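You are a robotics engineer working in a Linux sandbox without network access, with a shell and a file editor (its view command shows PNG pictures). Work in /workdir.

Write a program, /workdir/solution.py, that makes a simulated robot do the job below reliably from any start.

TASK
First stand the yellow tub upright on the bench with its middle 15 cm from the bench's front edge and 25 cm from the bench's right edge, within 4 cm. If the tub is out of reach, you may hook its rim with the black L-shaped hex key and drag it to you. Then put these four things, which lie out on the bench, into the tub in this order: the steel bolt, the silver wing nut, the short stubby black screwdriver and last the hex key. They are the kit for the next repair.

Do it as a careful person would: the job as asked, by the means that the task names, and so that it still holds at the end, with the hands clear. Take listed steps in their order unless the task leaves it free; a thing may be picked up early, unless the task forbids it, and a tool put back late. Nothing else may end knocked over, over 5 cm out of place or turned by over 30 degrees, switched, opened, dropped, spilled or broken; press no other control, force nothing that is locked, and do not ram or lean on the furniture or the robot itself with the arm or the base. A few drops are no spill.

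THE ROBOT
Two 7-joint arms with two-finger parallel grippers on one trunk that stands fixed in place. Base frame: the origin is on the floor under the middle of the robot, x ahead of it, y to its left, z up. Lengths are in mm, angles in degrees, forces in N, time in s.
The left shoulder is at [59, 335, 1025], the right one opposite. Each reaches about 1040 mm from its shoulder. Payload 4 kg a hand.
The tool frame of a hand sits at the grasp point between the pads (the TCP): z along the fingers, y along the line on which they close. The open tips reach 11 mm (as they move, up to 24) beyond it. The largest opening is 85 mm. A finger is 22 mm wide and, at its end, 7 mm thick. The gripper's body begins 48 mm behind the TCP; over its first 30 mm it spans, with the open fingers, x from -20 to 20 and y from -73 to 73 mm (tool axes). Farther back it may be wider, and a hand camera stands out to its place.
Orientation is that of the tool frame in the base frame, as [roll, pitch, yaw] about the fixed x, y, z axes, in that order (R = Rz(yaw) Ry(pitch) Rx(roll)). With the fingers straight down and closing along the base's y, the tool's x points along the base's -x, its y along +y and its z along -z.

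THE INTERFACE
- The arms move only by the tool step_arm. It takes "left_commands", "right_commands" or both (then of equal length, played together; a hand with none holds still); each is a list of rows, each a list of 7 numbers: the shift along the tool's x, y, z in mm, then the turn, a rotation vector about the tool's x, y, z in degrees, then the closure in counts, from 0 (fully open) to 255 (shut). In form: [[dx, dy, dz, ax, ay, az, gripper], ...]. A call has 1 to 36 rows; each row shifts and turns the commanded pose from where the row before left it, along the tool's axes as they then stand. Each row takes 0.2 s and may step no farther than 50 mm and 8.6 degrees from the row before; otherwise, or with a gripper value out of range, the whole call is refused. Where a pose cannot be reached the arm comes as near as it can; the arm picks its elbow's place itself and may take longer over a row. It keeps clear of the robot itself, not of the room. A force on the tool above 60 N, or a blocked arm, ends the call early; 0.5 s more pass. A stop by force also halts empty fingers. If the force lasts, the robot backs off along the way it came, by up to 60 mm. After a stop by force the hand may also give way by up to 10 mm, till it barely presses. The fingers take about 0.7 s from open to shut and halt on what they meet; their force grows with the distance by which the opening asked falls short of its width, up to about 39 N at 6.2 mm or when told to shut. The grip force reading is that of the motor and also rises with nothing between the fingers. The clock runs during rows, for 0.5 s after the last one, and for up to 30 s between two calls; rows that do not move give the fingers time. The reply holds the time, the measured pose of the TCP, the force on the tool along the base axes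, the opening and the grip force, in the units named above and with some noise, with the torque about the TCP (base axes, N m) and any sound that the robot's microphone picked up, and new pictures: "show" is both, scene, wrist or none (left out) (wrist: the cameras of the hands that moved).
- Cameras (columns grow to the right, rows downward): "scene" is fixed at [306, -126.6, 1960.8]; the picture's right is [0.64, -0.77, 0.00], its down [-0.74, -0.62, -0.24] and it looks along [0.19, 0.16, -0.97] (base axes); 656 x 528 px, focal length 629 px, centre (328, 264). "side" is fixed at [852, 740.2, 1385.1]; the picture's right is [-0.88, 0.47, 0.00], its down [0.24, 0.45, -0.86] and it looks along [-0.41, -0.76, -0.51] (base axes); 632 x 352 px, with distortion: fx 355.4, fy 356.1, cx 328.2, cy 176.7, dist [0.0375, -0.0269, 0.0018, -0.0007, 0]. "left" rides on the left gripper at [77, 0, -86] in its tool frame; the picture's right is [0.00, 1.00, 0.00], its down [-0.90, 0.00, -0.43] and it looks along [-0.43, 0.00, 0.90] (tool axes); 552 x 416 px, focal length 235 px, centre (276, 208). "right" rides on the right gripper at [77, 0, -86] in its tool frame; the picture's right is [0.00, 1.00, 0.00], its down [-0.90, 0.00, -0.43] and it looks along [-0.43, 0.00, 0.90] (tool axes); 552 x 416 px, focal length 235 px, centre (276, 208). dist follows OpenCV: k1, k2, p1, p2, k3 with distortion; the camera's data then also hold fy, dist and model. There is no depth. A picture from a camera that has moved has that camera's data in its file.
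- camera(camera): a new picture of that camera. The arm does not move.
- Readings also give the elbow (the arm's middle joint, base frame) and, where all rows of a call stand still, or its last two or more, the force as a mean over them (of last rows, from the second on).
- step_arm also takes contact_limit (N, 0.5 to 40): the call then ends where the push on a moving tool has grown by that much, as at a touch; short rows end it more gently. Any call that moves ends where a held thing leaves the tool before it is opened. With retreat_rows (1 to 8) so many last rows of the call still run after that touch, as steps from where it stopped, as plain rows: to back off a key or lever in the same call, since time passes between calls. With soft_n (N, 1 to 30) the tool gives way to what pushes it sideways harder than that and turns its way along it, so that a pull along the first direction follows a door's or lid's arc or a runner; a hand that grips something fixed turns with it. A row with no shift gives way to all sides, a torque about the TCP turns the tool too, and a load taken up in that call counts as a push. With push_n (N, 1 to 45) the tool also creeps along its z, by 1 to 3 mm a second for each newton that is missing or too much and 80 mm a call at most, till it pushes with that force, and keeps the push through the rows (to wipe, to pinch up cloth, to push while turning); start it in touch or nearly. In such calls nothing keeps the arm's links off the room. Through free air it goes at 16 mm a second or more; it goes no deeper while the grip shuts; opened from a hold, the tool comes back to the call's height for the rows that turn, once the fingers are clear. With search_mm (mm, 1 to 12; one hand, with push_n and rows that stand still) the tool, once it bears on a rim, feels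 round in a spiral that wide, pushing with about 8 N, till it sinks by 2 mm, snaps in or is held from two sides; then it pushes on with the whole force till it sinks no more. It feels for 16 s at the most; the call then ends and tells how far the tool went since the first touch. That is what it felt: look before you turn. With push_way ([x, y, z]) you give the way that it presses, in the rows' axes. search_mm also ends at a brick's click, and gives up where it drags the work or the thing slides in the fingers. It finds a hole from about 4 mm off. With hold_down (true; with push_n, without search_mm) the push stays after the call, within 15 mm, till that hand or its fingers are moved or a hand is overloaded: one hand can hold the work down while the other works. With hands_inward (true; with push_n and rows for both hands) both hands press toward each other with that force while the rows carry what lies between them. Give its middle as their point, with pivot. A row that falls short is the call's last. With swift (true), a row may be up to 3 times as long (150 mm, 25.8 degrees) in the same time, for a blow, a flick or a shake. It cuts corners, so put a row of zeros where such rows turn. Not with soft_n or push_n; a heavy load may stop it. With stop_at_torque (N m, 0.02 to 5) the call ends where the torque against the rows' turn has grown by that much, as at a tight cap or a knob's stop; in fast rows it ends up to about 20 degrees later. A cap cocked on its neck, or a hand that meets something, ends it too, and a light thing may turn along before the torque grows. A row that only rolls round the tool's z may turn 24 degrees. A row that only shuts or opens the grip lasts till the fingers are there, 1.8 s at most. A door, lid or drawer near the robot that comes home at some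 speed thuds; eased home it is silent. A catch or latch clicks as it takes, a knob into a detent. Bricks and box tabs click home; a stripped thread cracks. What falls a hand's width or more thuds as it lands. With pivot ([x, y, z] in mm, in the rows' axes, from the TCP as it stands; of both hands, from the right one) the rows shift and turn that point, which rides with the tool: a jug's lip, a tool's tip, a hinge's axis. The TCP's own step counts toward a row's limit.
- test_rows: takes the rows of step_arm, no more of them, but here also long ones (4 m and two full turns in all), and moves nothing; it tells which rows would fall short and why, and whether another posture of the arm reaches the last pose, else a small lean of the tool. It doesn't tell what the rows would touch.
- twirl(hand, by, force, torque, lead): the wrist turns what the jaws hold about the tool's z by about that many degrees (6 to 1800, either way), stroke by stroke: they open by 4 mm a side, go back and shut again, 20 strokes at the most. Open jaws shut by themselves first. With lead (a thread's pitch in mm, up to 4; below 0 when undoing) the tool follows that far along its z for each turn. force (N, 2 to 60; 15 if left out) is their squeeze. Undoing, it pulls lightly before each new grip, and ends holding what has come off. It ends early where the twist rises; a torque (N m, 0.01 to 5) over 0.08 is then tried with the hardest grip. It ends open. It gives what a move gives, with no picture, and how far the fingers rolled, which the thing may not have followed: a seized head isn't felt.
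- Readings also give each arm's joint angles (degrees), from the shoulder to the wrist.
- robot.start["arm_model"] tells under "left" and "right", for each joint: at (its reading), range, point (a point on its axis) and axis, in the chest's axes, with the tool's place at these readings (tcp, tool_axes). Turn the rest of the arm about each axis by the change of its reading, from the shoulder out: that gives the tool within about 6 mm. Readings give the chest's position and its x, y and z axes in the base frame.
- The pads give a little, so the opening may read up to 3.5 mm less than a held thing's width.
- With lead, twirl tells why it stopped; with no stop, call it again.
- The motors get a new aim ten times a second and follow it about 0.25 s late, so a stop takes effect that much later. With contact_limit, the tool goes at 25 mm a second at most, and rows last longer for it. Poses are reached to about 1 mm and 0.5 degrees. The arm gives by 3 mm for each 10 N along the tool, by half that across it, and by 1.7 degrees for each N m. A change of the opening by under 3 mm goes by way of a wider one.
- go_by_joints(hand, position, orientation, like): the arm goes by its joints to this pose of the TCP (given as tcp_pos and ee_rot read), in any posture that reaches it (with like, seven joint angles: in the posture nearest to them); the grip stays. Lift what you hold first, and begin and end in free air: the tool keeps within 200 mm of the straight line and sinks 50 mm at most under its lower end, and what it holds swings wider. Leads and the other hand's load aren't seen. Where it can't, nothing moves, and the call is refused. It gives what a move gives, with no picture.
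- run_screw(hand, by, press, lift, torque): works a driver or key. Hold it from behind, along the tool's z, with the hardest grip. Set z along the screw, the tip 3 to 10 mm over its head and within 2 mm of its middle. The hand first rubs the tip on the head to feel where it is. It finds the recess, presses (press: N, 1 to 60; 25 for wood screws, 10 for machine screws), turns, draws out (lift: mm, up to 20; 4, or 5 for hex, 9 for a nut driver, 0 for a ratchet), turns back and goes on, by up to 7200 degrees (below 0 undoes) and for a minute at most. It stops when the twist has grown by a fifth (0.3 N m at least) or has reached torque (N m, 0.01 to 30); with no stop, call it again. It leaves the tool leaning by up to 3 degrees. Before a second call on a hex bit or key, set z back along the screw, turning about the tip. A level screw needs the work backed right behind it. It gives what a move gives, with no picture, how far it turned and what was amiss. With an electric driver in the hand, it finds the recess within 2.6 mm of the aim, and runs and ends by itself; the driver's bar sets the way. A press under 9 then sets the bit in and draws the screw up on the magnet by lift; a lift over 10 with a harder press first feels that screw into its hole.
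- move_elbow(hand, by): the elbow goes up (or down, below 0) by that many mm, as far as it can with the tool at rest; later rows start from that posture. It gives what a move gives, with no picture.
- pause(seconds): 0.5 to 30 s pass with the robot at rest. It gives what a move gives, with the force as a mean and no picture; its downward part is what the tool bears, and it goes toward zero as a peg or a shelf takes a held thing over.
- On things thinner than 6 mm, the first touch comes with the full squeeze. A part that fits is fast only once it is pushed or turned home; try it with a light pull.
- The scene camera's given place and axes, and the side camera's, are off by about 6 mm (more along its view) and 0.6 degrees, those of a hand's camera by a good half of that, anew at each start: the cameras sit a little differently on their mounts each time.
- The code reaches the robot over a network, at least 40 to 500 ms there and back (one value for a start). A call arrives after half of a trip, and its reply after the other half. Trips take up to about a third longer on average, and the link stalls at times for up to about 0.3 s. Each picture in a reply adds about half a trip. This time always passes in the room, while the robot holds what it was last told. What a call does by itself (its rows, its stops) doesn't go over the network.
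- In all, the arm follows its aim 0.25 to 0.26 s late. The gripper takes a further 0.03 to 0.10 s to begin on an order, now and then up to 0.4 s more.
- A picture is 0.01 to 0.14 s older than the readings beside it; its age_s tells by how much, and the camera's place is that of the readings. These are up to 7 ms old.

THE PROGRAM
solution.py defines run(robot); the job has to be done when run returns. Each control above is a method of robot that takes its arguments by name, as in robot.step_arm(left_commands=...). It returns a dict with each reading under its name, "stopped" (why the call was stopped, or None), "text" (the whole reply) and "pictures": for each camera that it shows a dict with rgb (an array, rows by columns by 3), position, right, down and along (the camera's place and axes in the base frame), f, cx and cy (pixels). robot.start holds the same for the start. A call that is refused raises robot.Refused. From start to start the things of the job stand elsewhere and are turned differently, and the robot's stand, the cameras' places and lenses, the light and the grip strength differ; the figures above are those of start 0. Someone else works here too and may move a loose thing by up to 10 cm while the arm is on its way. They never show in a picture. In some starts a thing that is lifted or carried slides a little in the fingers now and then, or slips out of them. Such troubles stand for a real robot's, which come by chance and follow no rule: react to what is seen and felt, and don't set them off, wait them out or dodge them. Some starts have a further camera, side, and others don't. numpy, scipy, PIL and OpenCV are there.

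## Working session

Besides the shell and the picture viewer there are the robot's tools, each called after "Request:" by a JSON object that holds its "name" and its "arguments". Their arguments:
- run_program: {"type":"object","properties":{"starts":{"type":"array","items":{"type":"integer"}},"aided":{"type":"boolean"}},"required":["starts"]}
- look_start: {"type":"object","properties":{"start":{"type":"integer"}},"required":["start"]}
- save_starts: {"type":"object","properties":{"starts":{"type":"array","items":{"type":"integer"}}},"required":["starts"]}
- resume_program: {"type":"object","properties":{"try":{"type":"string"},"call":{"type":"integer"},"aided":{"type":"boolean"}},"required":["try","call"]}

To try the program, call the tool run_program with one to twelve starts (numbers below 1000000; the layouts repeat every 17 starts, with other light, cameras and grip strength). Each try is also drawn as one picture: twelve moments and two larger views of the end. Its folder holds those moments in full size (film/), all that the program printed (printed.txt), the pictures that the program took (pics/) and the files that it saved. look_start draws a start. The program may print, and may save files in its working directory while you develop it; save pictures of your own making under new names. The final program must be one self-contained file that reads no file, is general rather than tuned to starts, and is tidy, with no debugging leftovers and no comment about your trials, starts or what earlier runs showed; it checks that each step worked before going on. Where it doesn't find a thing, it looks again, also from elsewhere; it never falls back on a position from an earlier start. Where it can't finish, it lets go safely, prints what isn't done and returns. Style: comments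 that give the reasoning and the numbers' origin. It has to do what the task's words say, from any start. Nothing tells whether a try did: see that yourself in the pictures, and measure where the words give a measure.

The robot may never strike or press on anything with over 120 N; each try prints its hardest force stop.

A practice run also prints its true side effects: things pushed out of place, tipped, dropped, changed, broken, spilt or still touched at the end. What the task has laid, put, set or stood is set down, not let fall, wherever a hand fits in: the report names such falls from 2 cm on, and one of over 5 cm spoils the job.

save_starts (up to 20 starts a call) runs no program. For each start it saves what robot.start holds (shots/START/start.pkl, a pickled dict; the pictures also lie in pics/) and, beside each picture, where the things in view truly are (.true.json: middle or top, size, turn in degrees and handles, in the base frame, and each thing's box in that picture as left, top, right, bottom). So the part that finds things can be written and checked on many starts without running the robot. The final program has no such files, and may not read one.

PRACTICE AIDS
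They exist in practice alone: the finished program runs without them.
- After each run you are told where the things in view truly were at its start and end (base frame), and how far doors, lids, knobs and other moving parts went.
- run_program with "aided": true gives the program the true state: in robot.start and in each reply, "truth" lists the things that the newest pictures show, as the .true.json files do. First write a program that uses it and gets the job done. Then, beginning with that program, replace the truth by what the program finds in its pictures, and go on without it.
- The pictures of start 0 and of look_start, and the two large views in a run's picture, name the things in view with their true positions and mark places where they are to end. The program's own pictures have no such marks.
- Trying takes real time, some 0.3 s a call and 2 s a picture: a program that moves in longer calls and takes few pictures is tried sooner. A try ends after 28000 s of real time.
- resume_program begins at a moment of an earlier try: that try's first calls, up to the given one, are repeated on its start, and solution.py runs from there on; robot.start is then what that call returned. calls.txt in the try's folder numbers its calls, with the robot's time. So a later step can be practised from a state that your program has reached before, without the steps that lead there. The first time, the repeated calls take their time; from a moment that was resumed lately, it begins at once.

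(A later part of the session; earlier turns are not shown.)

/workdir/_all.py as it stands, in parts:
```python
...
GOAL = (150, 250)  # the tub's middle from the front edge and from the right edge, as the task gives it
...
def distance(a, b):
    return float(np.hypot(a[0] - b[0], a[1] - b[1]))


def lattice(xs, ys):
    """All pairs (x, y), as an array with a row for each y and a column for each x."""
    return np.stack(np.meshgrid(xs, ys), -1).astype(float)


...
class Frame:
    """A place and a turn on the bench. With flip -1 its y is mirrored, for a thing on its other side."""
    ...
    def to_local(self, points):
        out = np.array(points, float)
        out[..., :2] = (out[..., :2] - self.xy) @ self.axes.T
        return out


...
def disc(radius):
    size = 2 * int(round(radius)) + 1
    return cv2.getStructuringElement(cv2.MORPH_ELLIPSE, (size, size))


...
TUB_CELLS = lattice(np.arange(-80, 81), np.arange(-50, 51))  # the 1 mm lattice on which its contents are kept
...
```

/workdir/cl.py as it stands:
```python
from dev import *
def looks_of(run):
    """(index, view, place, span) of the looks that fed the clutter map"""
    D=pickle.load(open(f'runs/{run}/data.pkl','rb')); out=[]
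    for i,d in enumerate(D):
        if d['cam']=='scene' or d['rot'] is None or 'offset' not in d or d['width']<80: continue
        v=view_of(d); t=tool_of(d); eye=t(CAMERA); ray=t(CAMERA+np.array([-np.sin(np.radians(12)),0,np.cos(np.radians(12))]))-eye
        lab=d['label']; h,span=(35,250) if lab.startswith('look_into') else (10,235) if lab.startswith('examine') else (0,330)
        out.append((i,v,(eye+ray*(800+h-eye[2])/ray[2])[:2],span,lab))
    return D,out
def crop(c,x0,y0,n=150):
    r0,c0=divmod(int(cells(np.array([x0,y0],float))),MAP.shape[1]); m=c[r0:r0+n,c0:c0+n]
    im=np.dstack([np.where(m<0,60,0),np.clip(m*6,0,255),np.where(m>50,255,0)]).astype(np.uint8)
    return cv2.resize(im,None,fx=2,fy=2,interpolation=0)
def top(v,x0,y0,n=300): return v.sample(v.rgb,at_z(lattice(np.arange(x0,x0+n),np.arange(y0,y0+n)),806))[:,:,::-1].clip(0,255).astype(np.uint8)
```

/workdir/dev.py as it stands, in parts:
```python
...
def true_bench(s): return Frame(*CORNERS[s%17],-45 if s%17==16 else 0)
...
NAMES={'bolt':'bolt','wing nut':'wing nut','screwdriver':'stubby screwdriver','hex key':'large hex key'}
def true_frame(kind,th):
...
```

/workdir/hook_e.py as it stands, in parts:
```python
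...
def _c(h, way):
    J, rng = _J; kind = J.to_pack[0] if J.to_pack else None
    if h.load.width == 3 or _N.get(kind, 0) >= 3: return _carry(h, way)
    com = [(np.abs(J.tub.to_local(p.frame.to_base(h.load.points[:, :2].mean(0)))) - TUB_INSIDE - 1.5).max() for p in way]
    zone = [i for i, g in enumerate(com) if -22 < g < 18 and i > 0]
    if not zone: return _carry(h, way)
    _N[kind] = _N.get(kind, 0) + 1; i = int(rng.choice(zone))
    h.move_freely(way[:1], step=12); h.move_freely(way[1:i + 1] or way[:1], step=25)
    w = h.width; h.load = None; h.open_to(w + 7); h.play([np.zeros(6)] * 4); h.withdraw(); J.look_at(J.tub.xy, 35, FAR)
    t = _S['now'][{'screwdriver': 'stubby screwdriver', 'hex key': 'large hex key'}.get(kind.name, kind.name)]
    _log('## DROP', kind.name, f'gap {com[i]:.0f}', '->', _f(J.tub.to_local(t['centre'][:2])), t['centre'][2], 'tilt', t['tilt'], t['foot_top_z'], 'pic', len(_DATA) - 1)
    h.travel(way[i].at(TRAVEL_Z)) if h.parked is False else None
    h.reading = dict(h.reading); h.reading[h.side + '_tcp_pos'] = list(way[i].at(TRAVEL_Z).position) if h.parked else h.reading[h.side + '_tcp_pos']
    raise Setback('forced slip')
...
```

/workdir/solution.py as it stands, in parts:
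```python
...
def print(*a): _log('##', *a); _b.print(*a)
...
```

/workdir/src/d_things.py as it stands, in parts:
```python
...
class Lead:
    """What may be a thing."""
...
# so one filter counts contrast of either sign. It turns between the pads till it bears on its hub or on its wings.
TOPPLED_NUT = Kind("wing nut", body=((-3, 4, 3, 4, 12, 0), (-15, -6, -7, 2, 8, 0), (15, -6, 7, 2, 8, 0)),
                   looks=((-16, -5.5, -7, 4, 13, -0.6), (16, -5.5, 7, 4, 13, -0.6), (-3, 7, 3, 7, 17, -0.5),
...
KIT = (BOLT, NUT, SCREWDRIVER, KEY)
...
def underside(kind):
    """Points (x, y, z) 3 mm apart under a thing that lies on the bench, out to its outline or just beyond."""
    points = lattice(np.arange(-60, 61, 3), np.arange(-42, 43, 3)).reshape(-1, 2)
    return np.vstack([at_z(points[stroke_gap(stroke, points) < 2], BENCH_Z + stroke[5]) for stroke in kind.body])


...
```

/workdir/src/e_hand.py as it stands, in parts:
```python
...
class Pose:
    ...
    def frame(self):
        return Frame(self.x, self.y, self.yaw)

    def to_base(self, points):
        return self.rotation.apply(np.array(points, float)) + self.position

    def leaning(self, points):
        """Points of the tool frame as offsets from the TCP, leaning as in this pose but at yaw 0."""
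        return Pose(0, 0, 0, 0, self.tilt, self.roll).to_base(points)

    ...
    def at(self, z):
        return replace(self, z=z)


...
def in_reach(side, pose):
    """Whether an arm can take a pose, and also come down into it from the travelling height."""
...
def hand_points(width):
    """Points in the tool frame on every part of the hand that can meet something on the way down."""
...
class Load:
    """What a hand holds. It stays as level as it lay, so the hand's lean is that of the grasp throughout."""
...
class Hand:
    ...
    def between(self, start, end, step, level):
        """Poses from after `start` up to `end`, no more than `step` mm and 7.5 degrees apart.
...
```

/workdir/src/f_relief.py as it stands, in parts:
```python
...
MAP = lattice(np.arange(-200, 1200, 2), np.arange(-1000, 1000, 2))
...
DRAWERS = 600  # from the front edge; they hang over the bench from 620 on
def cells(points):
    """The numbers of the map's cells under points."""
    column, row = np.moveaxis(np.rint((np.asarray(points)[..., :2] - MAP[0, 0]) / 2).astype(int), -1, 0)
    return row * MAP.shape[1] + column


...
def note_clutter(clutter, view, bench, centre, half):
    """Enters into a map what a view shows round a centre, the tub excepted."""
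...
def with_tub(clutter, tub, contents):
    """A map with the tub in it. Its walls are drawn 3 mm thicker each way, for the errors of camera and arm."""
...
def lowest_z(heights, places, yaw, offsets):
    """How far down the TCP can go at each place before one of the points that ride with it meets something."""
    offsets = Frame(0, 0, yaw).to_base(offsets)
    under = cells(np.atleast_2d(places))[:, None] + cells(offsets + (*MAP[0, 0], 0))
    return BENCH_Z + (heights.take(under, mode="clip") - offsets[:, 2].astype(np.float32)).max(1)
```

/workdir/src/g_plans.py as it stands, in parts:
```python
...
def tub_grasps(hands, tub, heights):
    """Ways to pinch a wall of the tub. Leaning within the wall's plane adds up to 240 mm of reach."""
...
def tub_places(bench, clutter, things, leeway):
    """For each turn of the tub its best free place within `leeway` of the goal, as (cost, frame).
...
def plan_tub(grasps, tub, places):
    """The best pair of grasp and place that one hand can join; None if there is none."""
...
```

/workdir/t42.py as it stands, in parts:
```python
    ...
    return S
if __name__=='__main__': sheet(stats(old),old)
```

```bash
cd /workdir && python3 sum2.py runs/031_* | sed 's/ERR [a-z ]*\[[^]]*\] -\?[0-9]*//g; s/ERR [0-9.]* -\?[0-9]* //g; s/seen [-0-9./]*;//g; s/!!stopped in row[^;]*;[^;]*;//g' | cut -c1-420
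```

```text
===== runs/031_start88 [' 706.2 real 962.132687330246 cpu 134.746203672']
 corner [F(364,-302,1) 134]; corner [F(362,-300,0) 122]; bolt 0.83/0.48; wing 0.81/0.55t; scre 0.64/0.47; hex 0.78/0.57; tub(mis 1.27 A0 at [414 96]);
97.7 MOVE_TUB: ex 0.81  ; ex 0.71  ; ## sparing bolt 36 36 2.3s; ## sparing screwdriver 36 36 2.7s; plan 6.3 r lean 10,0 w3/36 dz 0; low@2.3;  grip 3.0; way 67 12x21; low@39; low@39; tub(mis 1.10 A0 at [153 249]);
154.8 FETCH BOLT: ex 0.82  ; plan 10.5 l lean 0,0 w10/30 dz 4; low 0.61/0.61; grip 9.6; way 25 22x5/88x7; ## DROP bolt gap -0; ##  forced slip.; tub(mis 1.28 A0 at [155 249]);
205.0 FETCH BOLT: ex 0.87   tilt 60; plan 10.8 r lean 0,0 w10/30 dz 4; low@2.8; low 0.56/0.55; grip 9.7; way 11 22x2/88x7;  ##  the load slipped out of the fingers.; tub(mis 1.20 A0 at [153 250]);
257.9 FETCH BOLT: ex 0.82   tilt 119; plan 32.6 l lean 38,0 w10/30 dz 17; low 0.72/0.66; grip 10.0; way 0 88x10;  ##  the load slipped out of the fingers.; tub(mis 1.39 A0 at [155 248]);
315.4 FETCH BOLT: ex 0.80  ; plan 27.3 r lean -12,0 w57/77 dz 4; low 0.74/0.74; grip 57.1; way 0 88x6;  low@3.1; tub(mis 1.10 A541 at [150 248]); IN;
371.3 FETCH WING NUT: ex 0.85  ; plan 15.7 l lean -12,0 w12.5/32.5 dz 4; low 0.76/0.76; ## WINGS 13 0.0; way 0 22x13/38x1/49x1/86x1/88x4; ##  the load slipped out of the fingers.; tub(mis 1.32 A540 at [152 248]);
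419.2 FETCH WING NUT: ex 0.88  ; plan 17.2 l lean -12,0 w12.5/32.5 dz 4; low 0.72/0.72; grip 12.4; way 8 22x15/40x1/52x1/88x5;  low@3.5; tub(mis 1.37 A850 at [152 248]); IN;
474.8 FETCH SCREWDRIVER: ex 0.73  ; plan 26.1 l lean 0,0 w6/26 dz 18; low 0.68/0.67; grip 5.9; way 25 22x6/25x1/44x1/85x2/88x5; ## DROP screwdriver gap 6; ##  forced slip.; tub(mis 1.69 A851 at [151 249]);
517.3 FETCH SCREWDRIVER: ex 0.72  ; plan 44.6 r lean 38,0 w6/26 dz 26; low 0.63/0.61; grip 6.2; way 0 88x7;  UNWIND; tub(mis 1.09 A2462 at [150 250]); IN;
579.1 FETCH HEX KEY: ex 0.95  ; plan 25.8 l lean 12,0 w8.5/28.5 dz 22; low 0.92/0.92; grip 8.9; way 10 22x11/88x8; ## DROP hex key gap 2; ##  forced slip.; tub(mis 1.30 A2415 at [151 249]);
634.9 FETCH HEX KEY: ex 0.89   tilt 122; plan 22.9 r lean 0,0 w8.5/28.5 dz 22; UNWIND; low 0.79/0.79; grip 9.2; way 0 88x18;  tub(mis 1.11 A2870 at [150 248]); IN; ## All steps are done and the tub stands at its place.;
===== runs/031_start91 ['1029.8 real 1408.3330187797546 cpu 223.448997544']
 corner [F(415,-530,1) 52]; corner [F(411,-248,-0) 127]; corner [F(409,-248,-0) 118]; bolt 0.82/0.44; wing 0.79/0.53t; scre 0.72/0.50; hex 0.87/0.62; tub(mis 1.35 A0 at [438 74]);
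106.2 MOVE_TUB: ex 0.84  ; ex 0.72  ; ## sparing bolt 36 36 3.1s; ## sparing screwdriver 36 36 2.3s; plan 12.9 r lean 20,0 w3/36 dz 0;  grip 3.2; way 31 12x4/56x1/72x18; low@63; low@63; tub(mis 3.7 A0 at [138 267]);
160.6 MOVE_TUB: ex 0.16   tilt 12; ex 0.71  ; ## sparing screwdriver 36 36 2.1s; plan 5.3 l lean 0,0 w3/36 dz 0;  grip 2.8; way 0 12x3; low@27.1; low@26.8; tub(mis 2.5 A0 at [153 255]);
209.5 FETCH BOLT: ex 0.20   tilt 5; ex 0.51   tilt 5; ex 0.39   tilt 5; UNWIND; bolt 0.73/0.59; ex 0.52   tilt 5; ex 0.46   tilt 5; ex 0.50   tilt 5; ex 0.40   tilt 5;
367.5 MOVE_TUB 180: ex 0.72  ; ## sparing screwdriver 28 28 1.7s; plan 31.0 l lean 0,0 w3/36 dz 0;  grip 3.3; way 0 56x9; low@31; low@31; bolt 0.79/0.49; tub(mis 1.12 A0 at [150 385]);
418.5 MOVE_TUB: ex 0.87  ; ex 0.75  ; ## sparing bolt 10 10 0.8s; ## sparing screwdriver 10 10 0.7s; plan 36.0 l lean 0,0 w3/36 dz 0;  grip 3.2; way 10 12x2/56x12; low@30; low@31; tub(mis 1.30 A0 at [165 240]);
467.6 FETCH BOLT: ex 0.90  ; plan 10.5 l lean 0,0 w10/30 dz 4; low 0.38/0.44; grip 9.6; way 0 88x8; ## DROP bolt gap -1; ##  forced slip.; tub(mis 1.38 A0 at [165 240]);
500.9 FETCH BOLT: ex 0.86   tilt 172; plan None;
509.5 MOVE_TUB 20: ex 0.86   tilt 172; ex 0.71  ; ## sparing bolt 8 8 0.6s; ## sparing screwdriver 8 8 0.6s; plan 34.7 r lean 0,0 w3/36 dz 0;  grip 3.2; way 0 56x8; low@30; low@30; tub(mis 1.31 A0 at [155 230]);
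562.0 FETCH BOLT: ex 0.83   tilt 172; plan 12.3 l lean 0,0 w10/30 dz 4; low 0.75/0.76; grip 9.4; way 0 88x8;  low@3.1; tub(mis 1.26 A595 at [157 229]); IN;
613.2 FETCH WING NUT: ex 0.86  ; plan 17.4 l lean 0,0 w12.5/32.5 dz 4; low 0.65/0.65; ## WINGS 11 2.8; way 33 22x11/33x1/45x1/50x1/88x10;  low@13.7; low@13.7; tub(mis 1.22 A921 at [157 229]); IN;
665.5 FETCH SCREWDRIVER: ex 0.73  ; plan 25.0 r lean 0,0 w6/26 dz 18; low 0.54/0.54; grip 5.9; way 18 22x2/36x1/42x1/45x1/85x1/88x5; ## DROP screwdriver gap 2; ##  forced slip.; tub(mis 1.31 A865 at [158 232]);
710.8 FETCH SCREWDRIVER: ex 0.62  ; plan None;
719.9 MOVE_TUB 20: ex 0.62  ; ## sparing screwdriver 20 18 1.6s; plan 21.4 r lean 0,0 w3/36 dz 0;  grip 3.4; way 0 72x4; ##  the load slipped out of the fingers.; tub(mis 5.8 A924 at [141 218]);
749.9 MOVE_TUB: ex 0.34   tilt 3; plan 4.4 r lean 0,0 w3/36 dz 0;  grip 3.0; way 0 56x4; tub(mis 1.26 A857 at [151 248]);
786.1 FETCH SCREWDRIVER: ex 0.69  ; plan None;
790.1 MOVE_TUB 20: ex 0.69  ; ## sparing screwdriver 20 18 1.8s; plan 21.7 l lean 0,0 w3/36 dz 0;  grip 3.4; way 0 12x4; low@32; low@32; tub(mis 1.35 A943 at [149 268]);
835.4 FETCH SCREWDRIVER: ex 0.76  ; plan 21.9 r lean 0,0 w6/26 dz 8; low 0.58/0.58; grip 5.9; way 23 26x1/33x1/38x1/88x7;  tub(mis 1.31 A2399 at [149 268]); IN;
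886.8 FETCH HEX KEY: ex 0.95  ; plan 27.6 l lean 12,0 w8.5/28.5 dz 22; low 0.89/0.89; grip 8.9; way 12 22x7/34x1/88x17; ## DROP hex key gap 10; ##  forced slip.; tub(mis 1.44 A2393 at [149 267]);
928.9 FETCH HEX KEY: ex 0.93  ; plan None;
936.6 MOVE_TUB 20: ex 0.91  ; ## sparing hex key 32 32 2.5s; plan 18.9 l lean 0,0 w3/36 dz 0;  grip 3.4; way 0 56x4; low@32; low@32; tub(mis 1.11 A2377 at [151 229]);
977.1 FETCH HEX KEY: ex 0.93  ; plan 28.7 l lean 12,0 w8.5/28.5 dz 22; low 0.88/0.87; grip 8.7; way 0 22x5/25x1/88x19;  tub(mis 1.30 A3123 at [152 225]); IN; ## All steps are done and the tub stands at its place.;
===== runs/031_start93 [' 508.5 real 760.0546567440033 cpu 121.597091781']
 UNWIND; corner [F(366,-352,0) 136]; corner [F(366,-352,0) 106]; bolt 0.76/0.38; wing 0.75/0.51t; scre 0.60/0.54; hex 0.75/0.54; tub(mis 1.82 A0 at [395 118]);
104.8 MOVE_TUB: ex 0.81  ; ex 0.72  ; ## sparing bolt 36 36 2.3s; ## sparing screwdriver 36 36 2.2s; plan 7.0 r lean 0,0 w3/36 dz 0;  grip 3.2; way 47 12x21; low@30; low@30; tub(mis 1.70 A0 at [152 251]);
153.7 FETCH BOLT: ex 0.77  ; plan 11.7 r lean 0,0 w10/30 dz 4; low 0.62/0.62; grip 9.8; way 40 22x6/33x1/88x7;  ##  the load slipped out of the fingers.; tub(mis 1.75 A0 at [152 251]);
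187.0 FETCH BOLT: ex 0.81   tilt 60; plan 10.8 r lean 0,0 w10/30 dz 4; low 0.70/0.68; grip 9.6; way 29 22x5/88x7;  low@2.8; tub(mis 1.70 A505 at [150 252]); IN;
225.9 FETCH WING NUT: ex 0.80  ; plan 17.3 l lean 0,0 w12.5/32.5 dz 4; low 0.67/0.67; ## WINGS 12 2.5; way 89 22x17/45x1/87x1/88x5;  low@14.6; low@14.6; tub(mis 1.23 A878 at [150 252]); IN;
280.2 FETCH SCREWDRIVER: ex 0.75  ; plan 23.4 r lean 0,0 w6/26 dz 18; UNWIND; low 0.59/0.59; grip 5.7; way 0 22x4/85x2/88x5; ## DROP screwdriver gap 7; ##  forced slip.; tub(mis 1.78 A760 at [153 256]);
332.1 FETCH SCREWDRIVER: ex 0.75   tilt 22; plan 34.6 l lean 0,12 w6/17 dz 14; low 0.69/0.70; grip 5.8; way 4 35x1/37x2/38x1/85x1/88x6;  tub(mis 1.34 A2517 at [153 256]); IN;
380.6 FETCH HEX KEY: ex 0.91  ; plan 24.5 r lean 12,0 w8.5/28.5 dz 22; low 0.78/0.78; grip 8.8; way 45 22x8/88x10; ## DROP hex key gap 13; ##  forced slip.; tub(mis 1.71 A2457 at [154 256]);
426.6 FETCH HEX KEY: ex 0.90  ; plan 23.7 r lean 0,0 w8.5/28.5 dz 26; low 0.82/0.81; grip 9.0; way 0 88x10;  ##  the load slipped out of the fingers.; tub(mis 1.67 A2463 at [154 256]);
459.8 FETCH HEX KEY: ex 0.83  ; plan 23.9 r lean 0,0 w8.5/28.5 dz 26; low 0.75/0.75; grip 8.7; way 0 36x1/88x10;  tub(mis 1.53 A3173 at [156 259]); IN; ## All steps are done and the tub stands at its place.;
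===== runs/031_start95 [' 475.2 real 728.0485215187073 cpu 124.318458702']
 corner [F(411,-299,0) 116]; corner [F(411,-299,0) 99]; bolt 0.72; wing 0.84/0.52t; scre 0.68/0.49; hex 0.89/0.58; tub(mis 1.60 A0 at [373 83]);
87.8 MOVE_TUB: ex 0.75  ; ex 0.95  ; ## sparing screwdriver 36 36 2.2s; ## sparing hex key 36 36 2.2s; plan 8.2 r lean 0,0 w3/36 dz 0;  grip 3.4; way 0 12x19; low@30; low@30; tub(mis 1.30 A0 at [149 250]);
134.2 FETCH BOLT: ex 0.72  ; plan 37.6 l lean 38,0 w10/21 dz 17; low 0.57/0.58; grip 9.7; way 22 36x15/40x1/88x6; ## DROP bolt gap 10; ##  forced slip.; tub(mis 1.87 A0 at [149 250]);
176.9 FETCH BOLT: ex 0.83   tilt 119; plan 11.8 l lean 0,0 w10/30 dz 4; low 0.67/0.68; grip 10.1; way 0 36x1/45x1/88x7;  low@2.3; tub(mis 1.94 A525 at [149 250]); IN;
218.9 FETCH WING NUT: ex 0.85  ; plan 16.0 l lean 0,0 w12.5/32.5 dz 4; low 0.69/0.69; ## WINGS 14 2.9; way 9 22x13/47x1/87x1/88x6;  low@16.4; low@16.4; tub(mis 1.91 A801 at [150 250]); IN;
262.9 FETCH SCREWDRIVER: ex 0.74  ; plan 25.9 r lean 0,0 w6/26 dz 18; low 0.00/0.12; ##  the screwdriver is no longer where it was.; tub(mis 1.35 A867 at [150 250]);
296.9 FETCH SCREWDRIVER: ex 0.75   tilt 22; plan 26.1 r lean 0,0 w6/26 dz 18; low 0.56/0.56; grip 6.1; way 12 22x10/29x1/88x9; ## DROP screwdriver gap 1; ##  forced slip.; tub(mis 1.43 A860 at [150 251]);
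339.5 FETCH SCREWDRIVER: ex 0.71  ; plan 28.6 r lean 0,12 w6/26 dz 14; low 0.52/0.51; grip 6.2; way 0 88x9;  tub(mis 1.28 A2412 at [150 250]); IN;
383.0 FETCH HEX KEY: ex 0.94  ; plan 25.7 l lean 0,0 w8.5/28.5 dz 23; low 0.92/0.92; grip 8.6; way 10 22x12/88x9; ## DROP hex key gap 11; ##  forced slip.; tub(mis 1.95 A2170 at [151 248]);
429.1 FETCH HEX KEY: ex 0.93  ; plan 30.4 l lean 0,0 w8.5/28.5 dz 22; low 0.88/0.88; grip 8.4; way 3 22x2/88x7;  tub(mis 1.89 A2639 at [151 248]); IN; ## All steps are done and the tub stands at its place.;
```

```bash
cd /workdir && grep "TRUTH bolt" runs/031_start91/log.txt | head -5; awk '$1>=106 && $1<=161' runs/031_start91/log.txt | grep -v sight | cut -c1-170; awk '$2>=106 && $2<=161' runs/031_start91/calls.txt | tr '\n' ';'; ls runs/031_start91/film
```

```text
   0.0       TRUTH bolt [693, -77, 809] -58.0 tilt 0 [800.0, 817.0]
 145.2       TRUTH bolt [505, 34, 809] -23.0 tilt 0 [800.0, 817.0]
 146.6       TRUTH bolt [502, 35, 809] -24.0 tilt 0 [800.0, 817.0]
 149.3       TRUTH bolt [496, 44, 809] -21.0 tilt 4 [799.0, 818.0]
 490.8       TRUTH bolt [495, 43, 898] -21.0 tilt 0 [890.0, 907.0]
 106.2       pic 12 right
 106.2   fit_tub  => [F(847,-176,-1) 1.35] 
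 106.2   look_into_tub  => 1.35 F(847,-176,-1) area 0 ERR 1.1 0 at [438 74]
 106.2   survey  => None 
 106.2 move_tub 
 106.2 examine bolt [695 -80]
 110.6       pic 13 right
 110.6   examine  => [0.84 F(696,-80,123)] ERR bolt [3.8 0.60] 1 tilt 0
 110.6 examine screwdriver [516 -147]
 115.8       pic 14 right
 115.8   examine  => [0.72 F(515,-147,78)] ERR screwdriver [2.1 0.19] -2 tilt 0
 115.8 ## sparing bolt 36 36 3.1s
 115.8 ## sparing screwdriver 36 36 2.3s
 115.8   plan_tub [33] F(847,-176,-1) [36] => Plan(12.9 right P(844,-223,863.6|-1,20,0) open 36 w 3 -> P(527,-33,863.6|-20,20,0)) 
 135.3   lower right P(844,-223,863.6|-1,20,0) => 0.86 P(841,-222,864.5|-1,20,-0) w 35.7 F [-0.4, 0.7, 0.5]
 135.3       pic 15 right
 135.3   tub_is_seen_at F(847,-176,-1) => True n 477 [-0.30 1.58 2.1]
 137.6   grip right Load(3) => None P(842,-222,865.8|-1,20,1) w 3.2 F [0.5, 0.5, 2.6]
 137.6   carrying_way right P(527,-33,863.6|-20,20,0) F(409,-248,-0) => [23] WAY bend 31 lifts 12x4/56x1/72x18
 139.3       TRUTH parts tub [849, -176, 842] 89.0 tilt 3 [804.0, 879.0]
 145.2       TRUTH parts tub [547, -9, 863] 66.0 tilt 21 [812.0, 914.0]
 145.2       TRUTH bolt [505, 34, 809] -23.0 tilt 0 [800.0, 817.0]
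 146.6       TRUTH parts tub [546, -5, 863] 66.0 tilt 21 [812.0, 914.0]
 146.6       TRUTH bolt [502, 35, 809] -24.0 tilt 0 [800.0, 817.0]
 146.6   carry right [23] => None P(526,-32,935.5|-20,20,0) w 3.7 F [0.3, 0.6, -1.4]
 146.6 set_down right P(527,-33,838.6|-20,20,0)
 149.3       TRUTH parts tub [547, 13, 842] 71.0 tilt 5 [799.0, 885.0]
 149.3       TRUTH bolt [496, 44, 809] -21.0 tilt 4 [799.0, 818.0]
 149.3       REPLY ['touch']
 149.3   lower right P(527,-33,835.6|-20,20,0) => 63 P(527,-32,898.9|-20,20,-0) w 3.0 F [-0.3, 0.6, 0.0]
 150.6       REPLY ['touch']
 150.6   lower right P(527,-33,835.6|-20,20,0) => 63 P(528,-31,898.8|-20,20,0) w 3.0 F [-0.2, 0.0, 0.7]
 152.2       TRUTH parts tub [550, 16, 842] 70.0 tilt 5 [800.0, 884.0]
 154.0   set_down  => None P(527,-31,934.1|-20,20,0) w 14.1 F [-0.6, 0.1, -0.4]
 154.0   move_tub  => None 
 154.0 look_into_tub 
 160.6       pic 16 right
 160.6   fit_tub  => [F(548,18,159) 3.7] 
 160.6   look_into_tub  => 3.7 F(548,18,-21) area 0 ERR 3.0 -1 at [138 267]
 160.6 move_tub 
 160.6 examine bolt [695 -80]
33 106.2 s step_arm;34 106.5 s camera;35 109.1 s step_arm;36 110.6 s step_arm;37 110.9 s camera;38 114.4 s step_arm;39 115.8 s step_arm;40 116.1 s camera;41 128.2 s step_arm;42 129.6 s step_arm;43 131.4 s step_arm;44 135.3 s step_arm;45 135.6 s camera;46 137.6 s step_arm;47 139.3 s step_arm;48 145.2 s step_arm;49 146.6 s step_arm;50 149.3 s step_arm;51 150.6 s step_arm;52 152.2 s step_arm;53 154.0 s step_arm;54 157.0 s step_arm;55 158.5 s step_arm;56 160.6 s step_arm;57 160.9 s camera;00_0s.png
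01_38s.png
02_105s.png
03_164s.png
04_239s.png
05_349s.png
06_436s.png
07_573s.png
08_734s.png
09_865s.png
10_961s.png
11_1030s.png
```

```bash
cd /workdir && cat > t55.py <<'EOF'
import glob,re
R={}
for f in sorted(glob.glob('runs/0[123]*/log.txt')):
    run=f[5:-8]
    if int(run[:3])<14 or run[:3] in('019','020','028','030'): continue
    s=int(run.split('start')[1]); L=open(f).read().split('\n')
    for i,l in enumerate(L):
        if 'grip' in l and 'Load(3)' in l and '=> None' in l and 'WAY' in L[i+1]:
            R.setdefault(s%17,[]).append(L[i+1].split('WAY bend ')[1].replace('lifts ','')); break
for k in sorted(R): print(k,' | '.join(R[k][-5:]))
EOF
python3 t55.py; cat > t56.py <<'EOF'
from cl import *
import os
runs={}
for r in sorted(glob.glob('runs/02[12679]_*')+glob.glob('runs/01[678]_*')):
    runs[int(r.split('start')[1])%17]=os.path.basename(r)
out={}; ims=[]
for k in sorted(runs):
    run=runs[k]; D,L=looks_of(run); bench=true_bench(k); c=np.full(MAP.shape[:2],-1,np.float32); last=None
    for i,v,p,span,lab in L:
        if lab.startswith('look_into') and last and last.startswith('examine'): break
        note_clutter(c,v,bench,p,0.6*span); last=lab; T=D[i]['truth']
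    t=T['parts tub']; tub=Frame(*t['centre'][:2],t['yaw']-90); out[k]=(run,c.astype(np.int8),tub,T)
    P=bench.to_base(lattice(np.arange(-20,640,2),np.arange(-60,540,2))); m=c.take(cells(P))
    im=np.dstack([np.where(m<0,60,0),np.clip(m*6,0,255),np.where(m>50,255,0)]).astype(np.uint8)
    px=lambda q:((bench.to_local(q)[...,:2]-(-20,-60))/2).astype(np.int32)
    cv2.polylines(im,[px(tub.to_base(np.array([(-78,-49),(78,-49),(78,49),(-78,49)])))],1,(0,255,255)); cv2.circle(im,tuple(px(bench.to_base(GOAL))),25,(0,255,255))
    for n in ('bolt','pencil','stubby screwdriver','large hex key','wing nut'):
        if n in T: cv2.putText(im,n.split()[-1][:4],tuple(px(T[n]['centre'][:2])),0,0.4,(255,255,255))
    cv2.putText(im,str(k),(3,15),0,0.6,(0,0,255),2); im[:,0]=im[0]=128; ims.append(im)
pickle.dump(out,open('layouts.pkl','wb'))
while len(ims)%5: ims.append(ims[0]*0)
cv2.imwrite('v/a.png',np.vstack([np.hstack(ims[i:i+5]) for i in range(0,len(ims),5)]))
EOF
python3 t56.py
```

```text
0 87 12x21 | 0 42x14 | 71 12x22
1 14 12x22 | 11 12x23 | 0 12x22
2 10 12x21 | 0 12x10/42x10 | 24 12x21 | 24 12x21
3 0 42x14 | 84 12x22 | 85 12x22 | 67 12x21 | 67 12x21
4 35 12x20 | 41 12x17 | 34 12x20 | 33 12x20
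5 57 12x8/42x7 | 41 12x9/42x5 | 58 12x8/42x7 | 64 12x17
6 30 12x5/42x18 | 47 12x4/42x2/58x16 | 99 56x25 | 31 12x4/56x1/72x18
7 82 12x20 | 104 12x21/42x2 | 0 42x14 | 82 12x21
8 46 12x21 | 63 12x21 | 46 12x21 | 47 12x21
9 68 12x21 | 24 12x8/42x1/58x11 | 74 12x20/42x2 | 63 12x11/42x10 | 68 12x22
10 0 12x19 | 0 12x19 | 10 12x12/42x9 | 0 12x19 | 0 12x19
11 46 12x1/42x18 | 23 12x1/42x17 | 23 12x1/42x17 | 0 12x2/42x16 | 39 12x1/56x18
12 101 12x20/42x2 | 136 12x22/42x3 | 112 12x19/42x3 | 38 12x5/42x1/58x11 | 136 12x25
13 0 12x20 | 0 12x22 | 0 12x21 | 0 12x21
14 34 12x6/58x12 | 34 12x6/42x12 | 34 12x6/42x12 | 33 12x6/56x12
15 56 12x11/42x8 | 100 12x16/42x6 | 99 12x16/42x6
16 0 12x24 | 0 12x23
```

View /workdir/v/a.png

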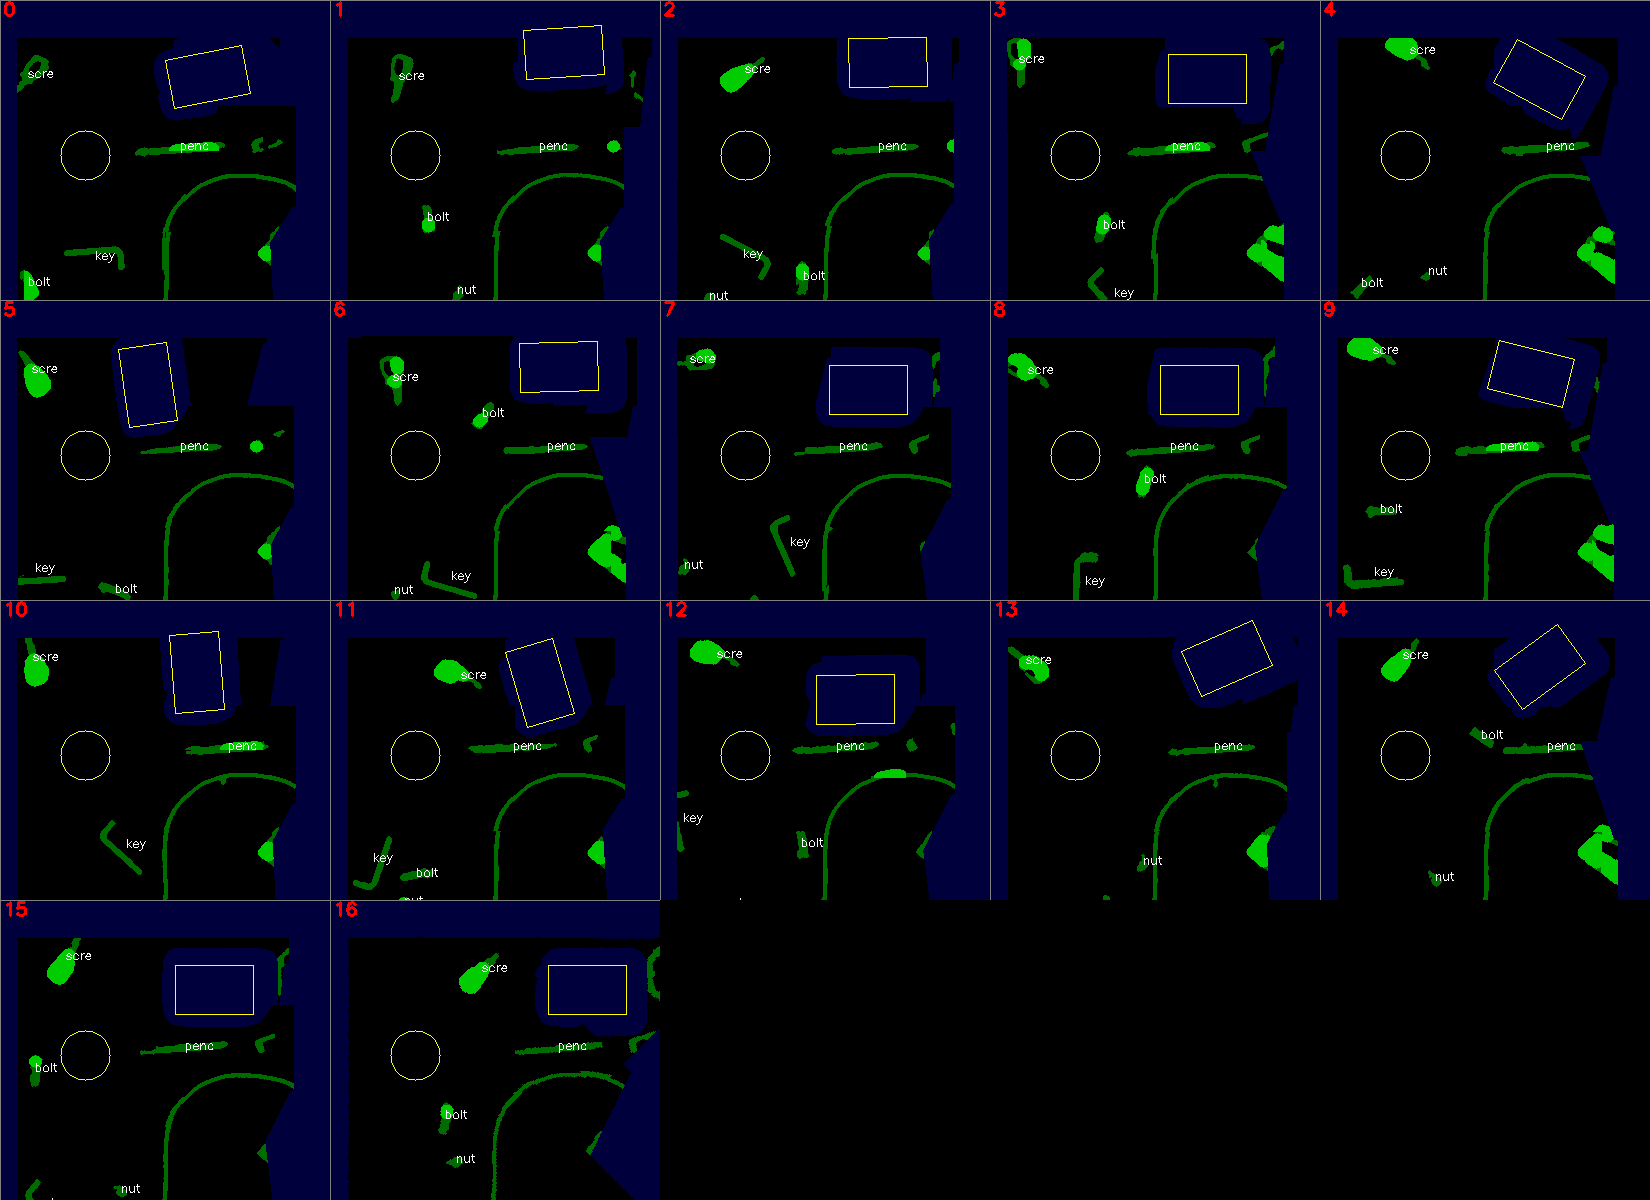

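```bash
cd /workdir && cat > t57.py <<'EOF'
from dev import *
LY=pickle.load(open('layouts.pkl','rb'))
class H(Hand):
    def __init__(s,side): s.side=side; s.mirror=-1 if side=='left' else 1
    pose=None; joints=[0]*7
hands=[H('left'),H('right')]
def way_of(plan,bench,heights,lift,clearance,shares,margin=6):
    hand,start,load=plan.hand,plan.grasp,plan.load; rest_z=load.rest_z
    heights=cv2.dilate(heights,disc(margin)); offsets=np.vstack([load.points,start.leaning(hand_points(load.width))])
    goal=plan.release.at(start.z); straight=hand.between(start,goal,18,level=True); middle=straight[len(straight)//2]; ways=[]
    yaws=[[start,*straight][int(s*len(straight))].yaw for s in shares]
    for dx,dy,yaw in itertools.product(range(-180,181,45),range(-180,181,45),yaws):
        via=replace(middle,x=middle.x+dx,y=middle.y+dy,yaw=yaw)
        if (dx or dy) and not (bench.to_local(via.frame.xy).min()>80 and in_reach(hand.side,via)): continue
        way=[start,*hand.between(start,via,18,level=True),*hand.between(via,goal,18,level=True)]
        needed=np.array([lowest_z(heights,p.position,p.yaw,offsets)[0] for p in way])-rest_z
        lifts=np.maximum.accumulate(np.where(needed>4,needed+clearance,lift)); lifts=np.append(lifts[1:],lifts[-1])
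        lengths=np.array([distance(a.position,b.position) for a,b in zip(way,way[1:])])
        ways.append((lengths@(lifts[1:]+10),int((needed>4).sum()),len(way)))
    return min(ways)
def setup(k):
    run,c,tub,T=LY[k]; bench=true_bench(k); c=c.astype(np.float32); goal=bench.to_base(GOAL)
    leads=[Lead(1,kd,true_frame(kd,T)) for kd in KIT if NAMES[kd.name] in T]; leads=[l for l in leads if distance(l.frame.xy,goal)<240]
    things=np.vstack([np.empty((0,3))]+[l.frame.to_base(underside(l.kind)) for l in leads]); c=functools.reduce(with_thing,leads,c)
    h=with_tub(c,tub,np.zeros(TUB_CELLS.shape[:2],bool)); h[bench.to_local(MAP)[...,0]>DRAWERS]=400
    return bench,c,tub,tub_places(bench,c,things,20),sorted(tub_grasps(hands,tub,h),key=lambda p:p.cost)
if __name__=='__main__':
  for k in LY:
    bench,c,tub,places,grasps=setup(k); t=time.time()
    plans=sorted((p for p in (plan_tub(grasps,tub,[pl]) for pl in places) if p),key=lambda p:p.cost); t1=time.time()
    a=[way_of(p,bench,c,12,38,[0.5]) for p in plans[:12]]; t2=time.time()
    b=[way_of(p,bench,c,12,38,[0,0.5,1]) for p in plans[:12:2]]
    print(k,len(plans),f'{t1-t:.1f}s {t2-t1:.1f}s','costs',[round(p.cost) for p in plans[:12:3]],'over',[x[1] for x in a],[x[1] for x in b],flush=True)
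EOF
timeout 570 python3 t57.py
```

```text
0 36 1.2s 3.5s costs [4, 4, 5, 5] over [0, 0, 0, 1, 0, 1, 3, 2, 2, 1, 1, 1] [0, 0, 0, 1, 0, 0]
1 36 0.7s 3.8s costs [10, 14, 16, 20] over [0, 0, 1, 0, 2, 0, 0, 0, 0, 0, 0, 0] [0, 0, 0, 0, 0, 0]
2 36 0.6s 3.8s costs [5, 6, 7, 9] over [0, 0, 0, 0, 0, 0, 0, 0, 0, 0, 0, 2] [0, 0, 0, 0, 0, 0]
3 36 0.6s 4.2s costs [6, 7, 8, 10] over [0, 0, 0, 0, 0, 0, 0, 0, 0, 0, 0, 0] [0, 0, 0, 0, 0, 0]
4 36 0.5s 4.8s costs [6, 7, 7, 7] over [0, 0, 0, 0, 0, 0, 0, 0, 0, 0, 0, 0] [0, 0, 0, 0, 0, 0]
5 36 0.9s 2.4s costs [5, 7, 7, 7] over [0, 2, 1, 0, 0, 0, 0, 0, 0, 0, 0, 0] [0, 0, 0, 0, 0, 0]
6 32 1.5s 4.2s costs [14, 17, 19, 20] over [14, 14, 14, 15, 14, 13, 13, 14, 14, 17, 15, 13] [14, 14, 14, 18, 18, 15]
7 36 0.6s 3.3s costs [5, 7, 7, 8] over [0, 0, 0, 2, 1, 9, 0, 1, 0, 1, 0, 8] [0, 0, 0, 0, 0, 0]
8 36 0.6s 4.0s costs [7, 8, 8, 9] over [0, 0, 3, 4, 0, 9, 3, 0, 3, 0, 0, 0] [0, 0, 0, 3, 0, 0]
9 36 0.6s 3.7s costs [8, 9, 15, 16] over [0, 0, 0, 7, 0, 6, 20, 20, 20, 6, 1, 1] [0, 0, 0, 12, 13, 1]
10 36 0.6s 2.5s costs [8, 8, 9, 9] over [0, 0, 0, 0, 0, 0, 0, 0, 0, 0, 0, 0] [0, 0, 0, 0, 0, 0]
11 36 1.0s 5.3s costs [5, 5, 5, 6] over [14, 14, 14, 14, 15, 13, 15, 15, 13, 15, 13, 15] [14, 14, 14, 16, 13, 12]
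12 36 1.2s 3.6s costs [5, 6, 6, 7] over [0, 0, 10, 2, 10, 2, 7, 6, 4, 1, 3, 1] [0, 0, 0, 0, 3, 2]
13 34 0.8s 3.6s costs [9, 10, 10, 10] over [0, 0, 0, 0, 0, 0, 0, 0, 0, 0, 0, 0] [0, 0, 0, 0, 0, 0]
14 36 0.5s 3.8s costs [8, 9, 10, 10] over [9, 7, 9, 9, 9, 8, 11, 2, 9, 11, 7, 11] [10, 8, 9, 11, 12, 0]
15 36 0.4s 4.0s costs [13, 15, 18, 21] over [3, 2, 3, 0, 0, 3, 0, 4, 0, 3, 0, 0] [8, 4, 0, 0, 0, 0]
16 36 0.6s 6.9s costs [5, 5, 8, 9] over [5, 1, 7, 8, 0, 9, 10, 0, 11, 9, 10, 12] [0, 2, 0, 7, 11, 12]
```

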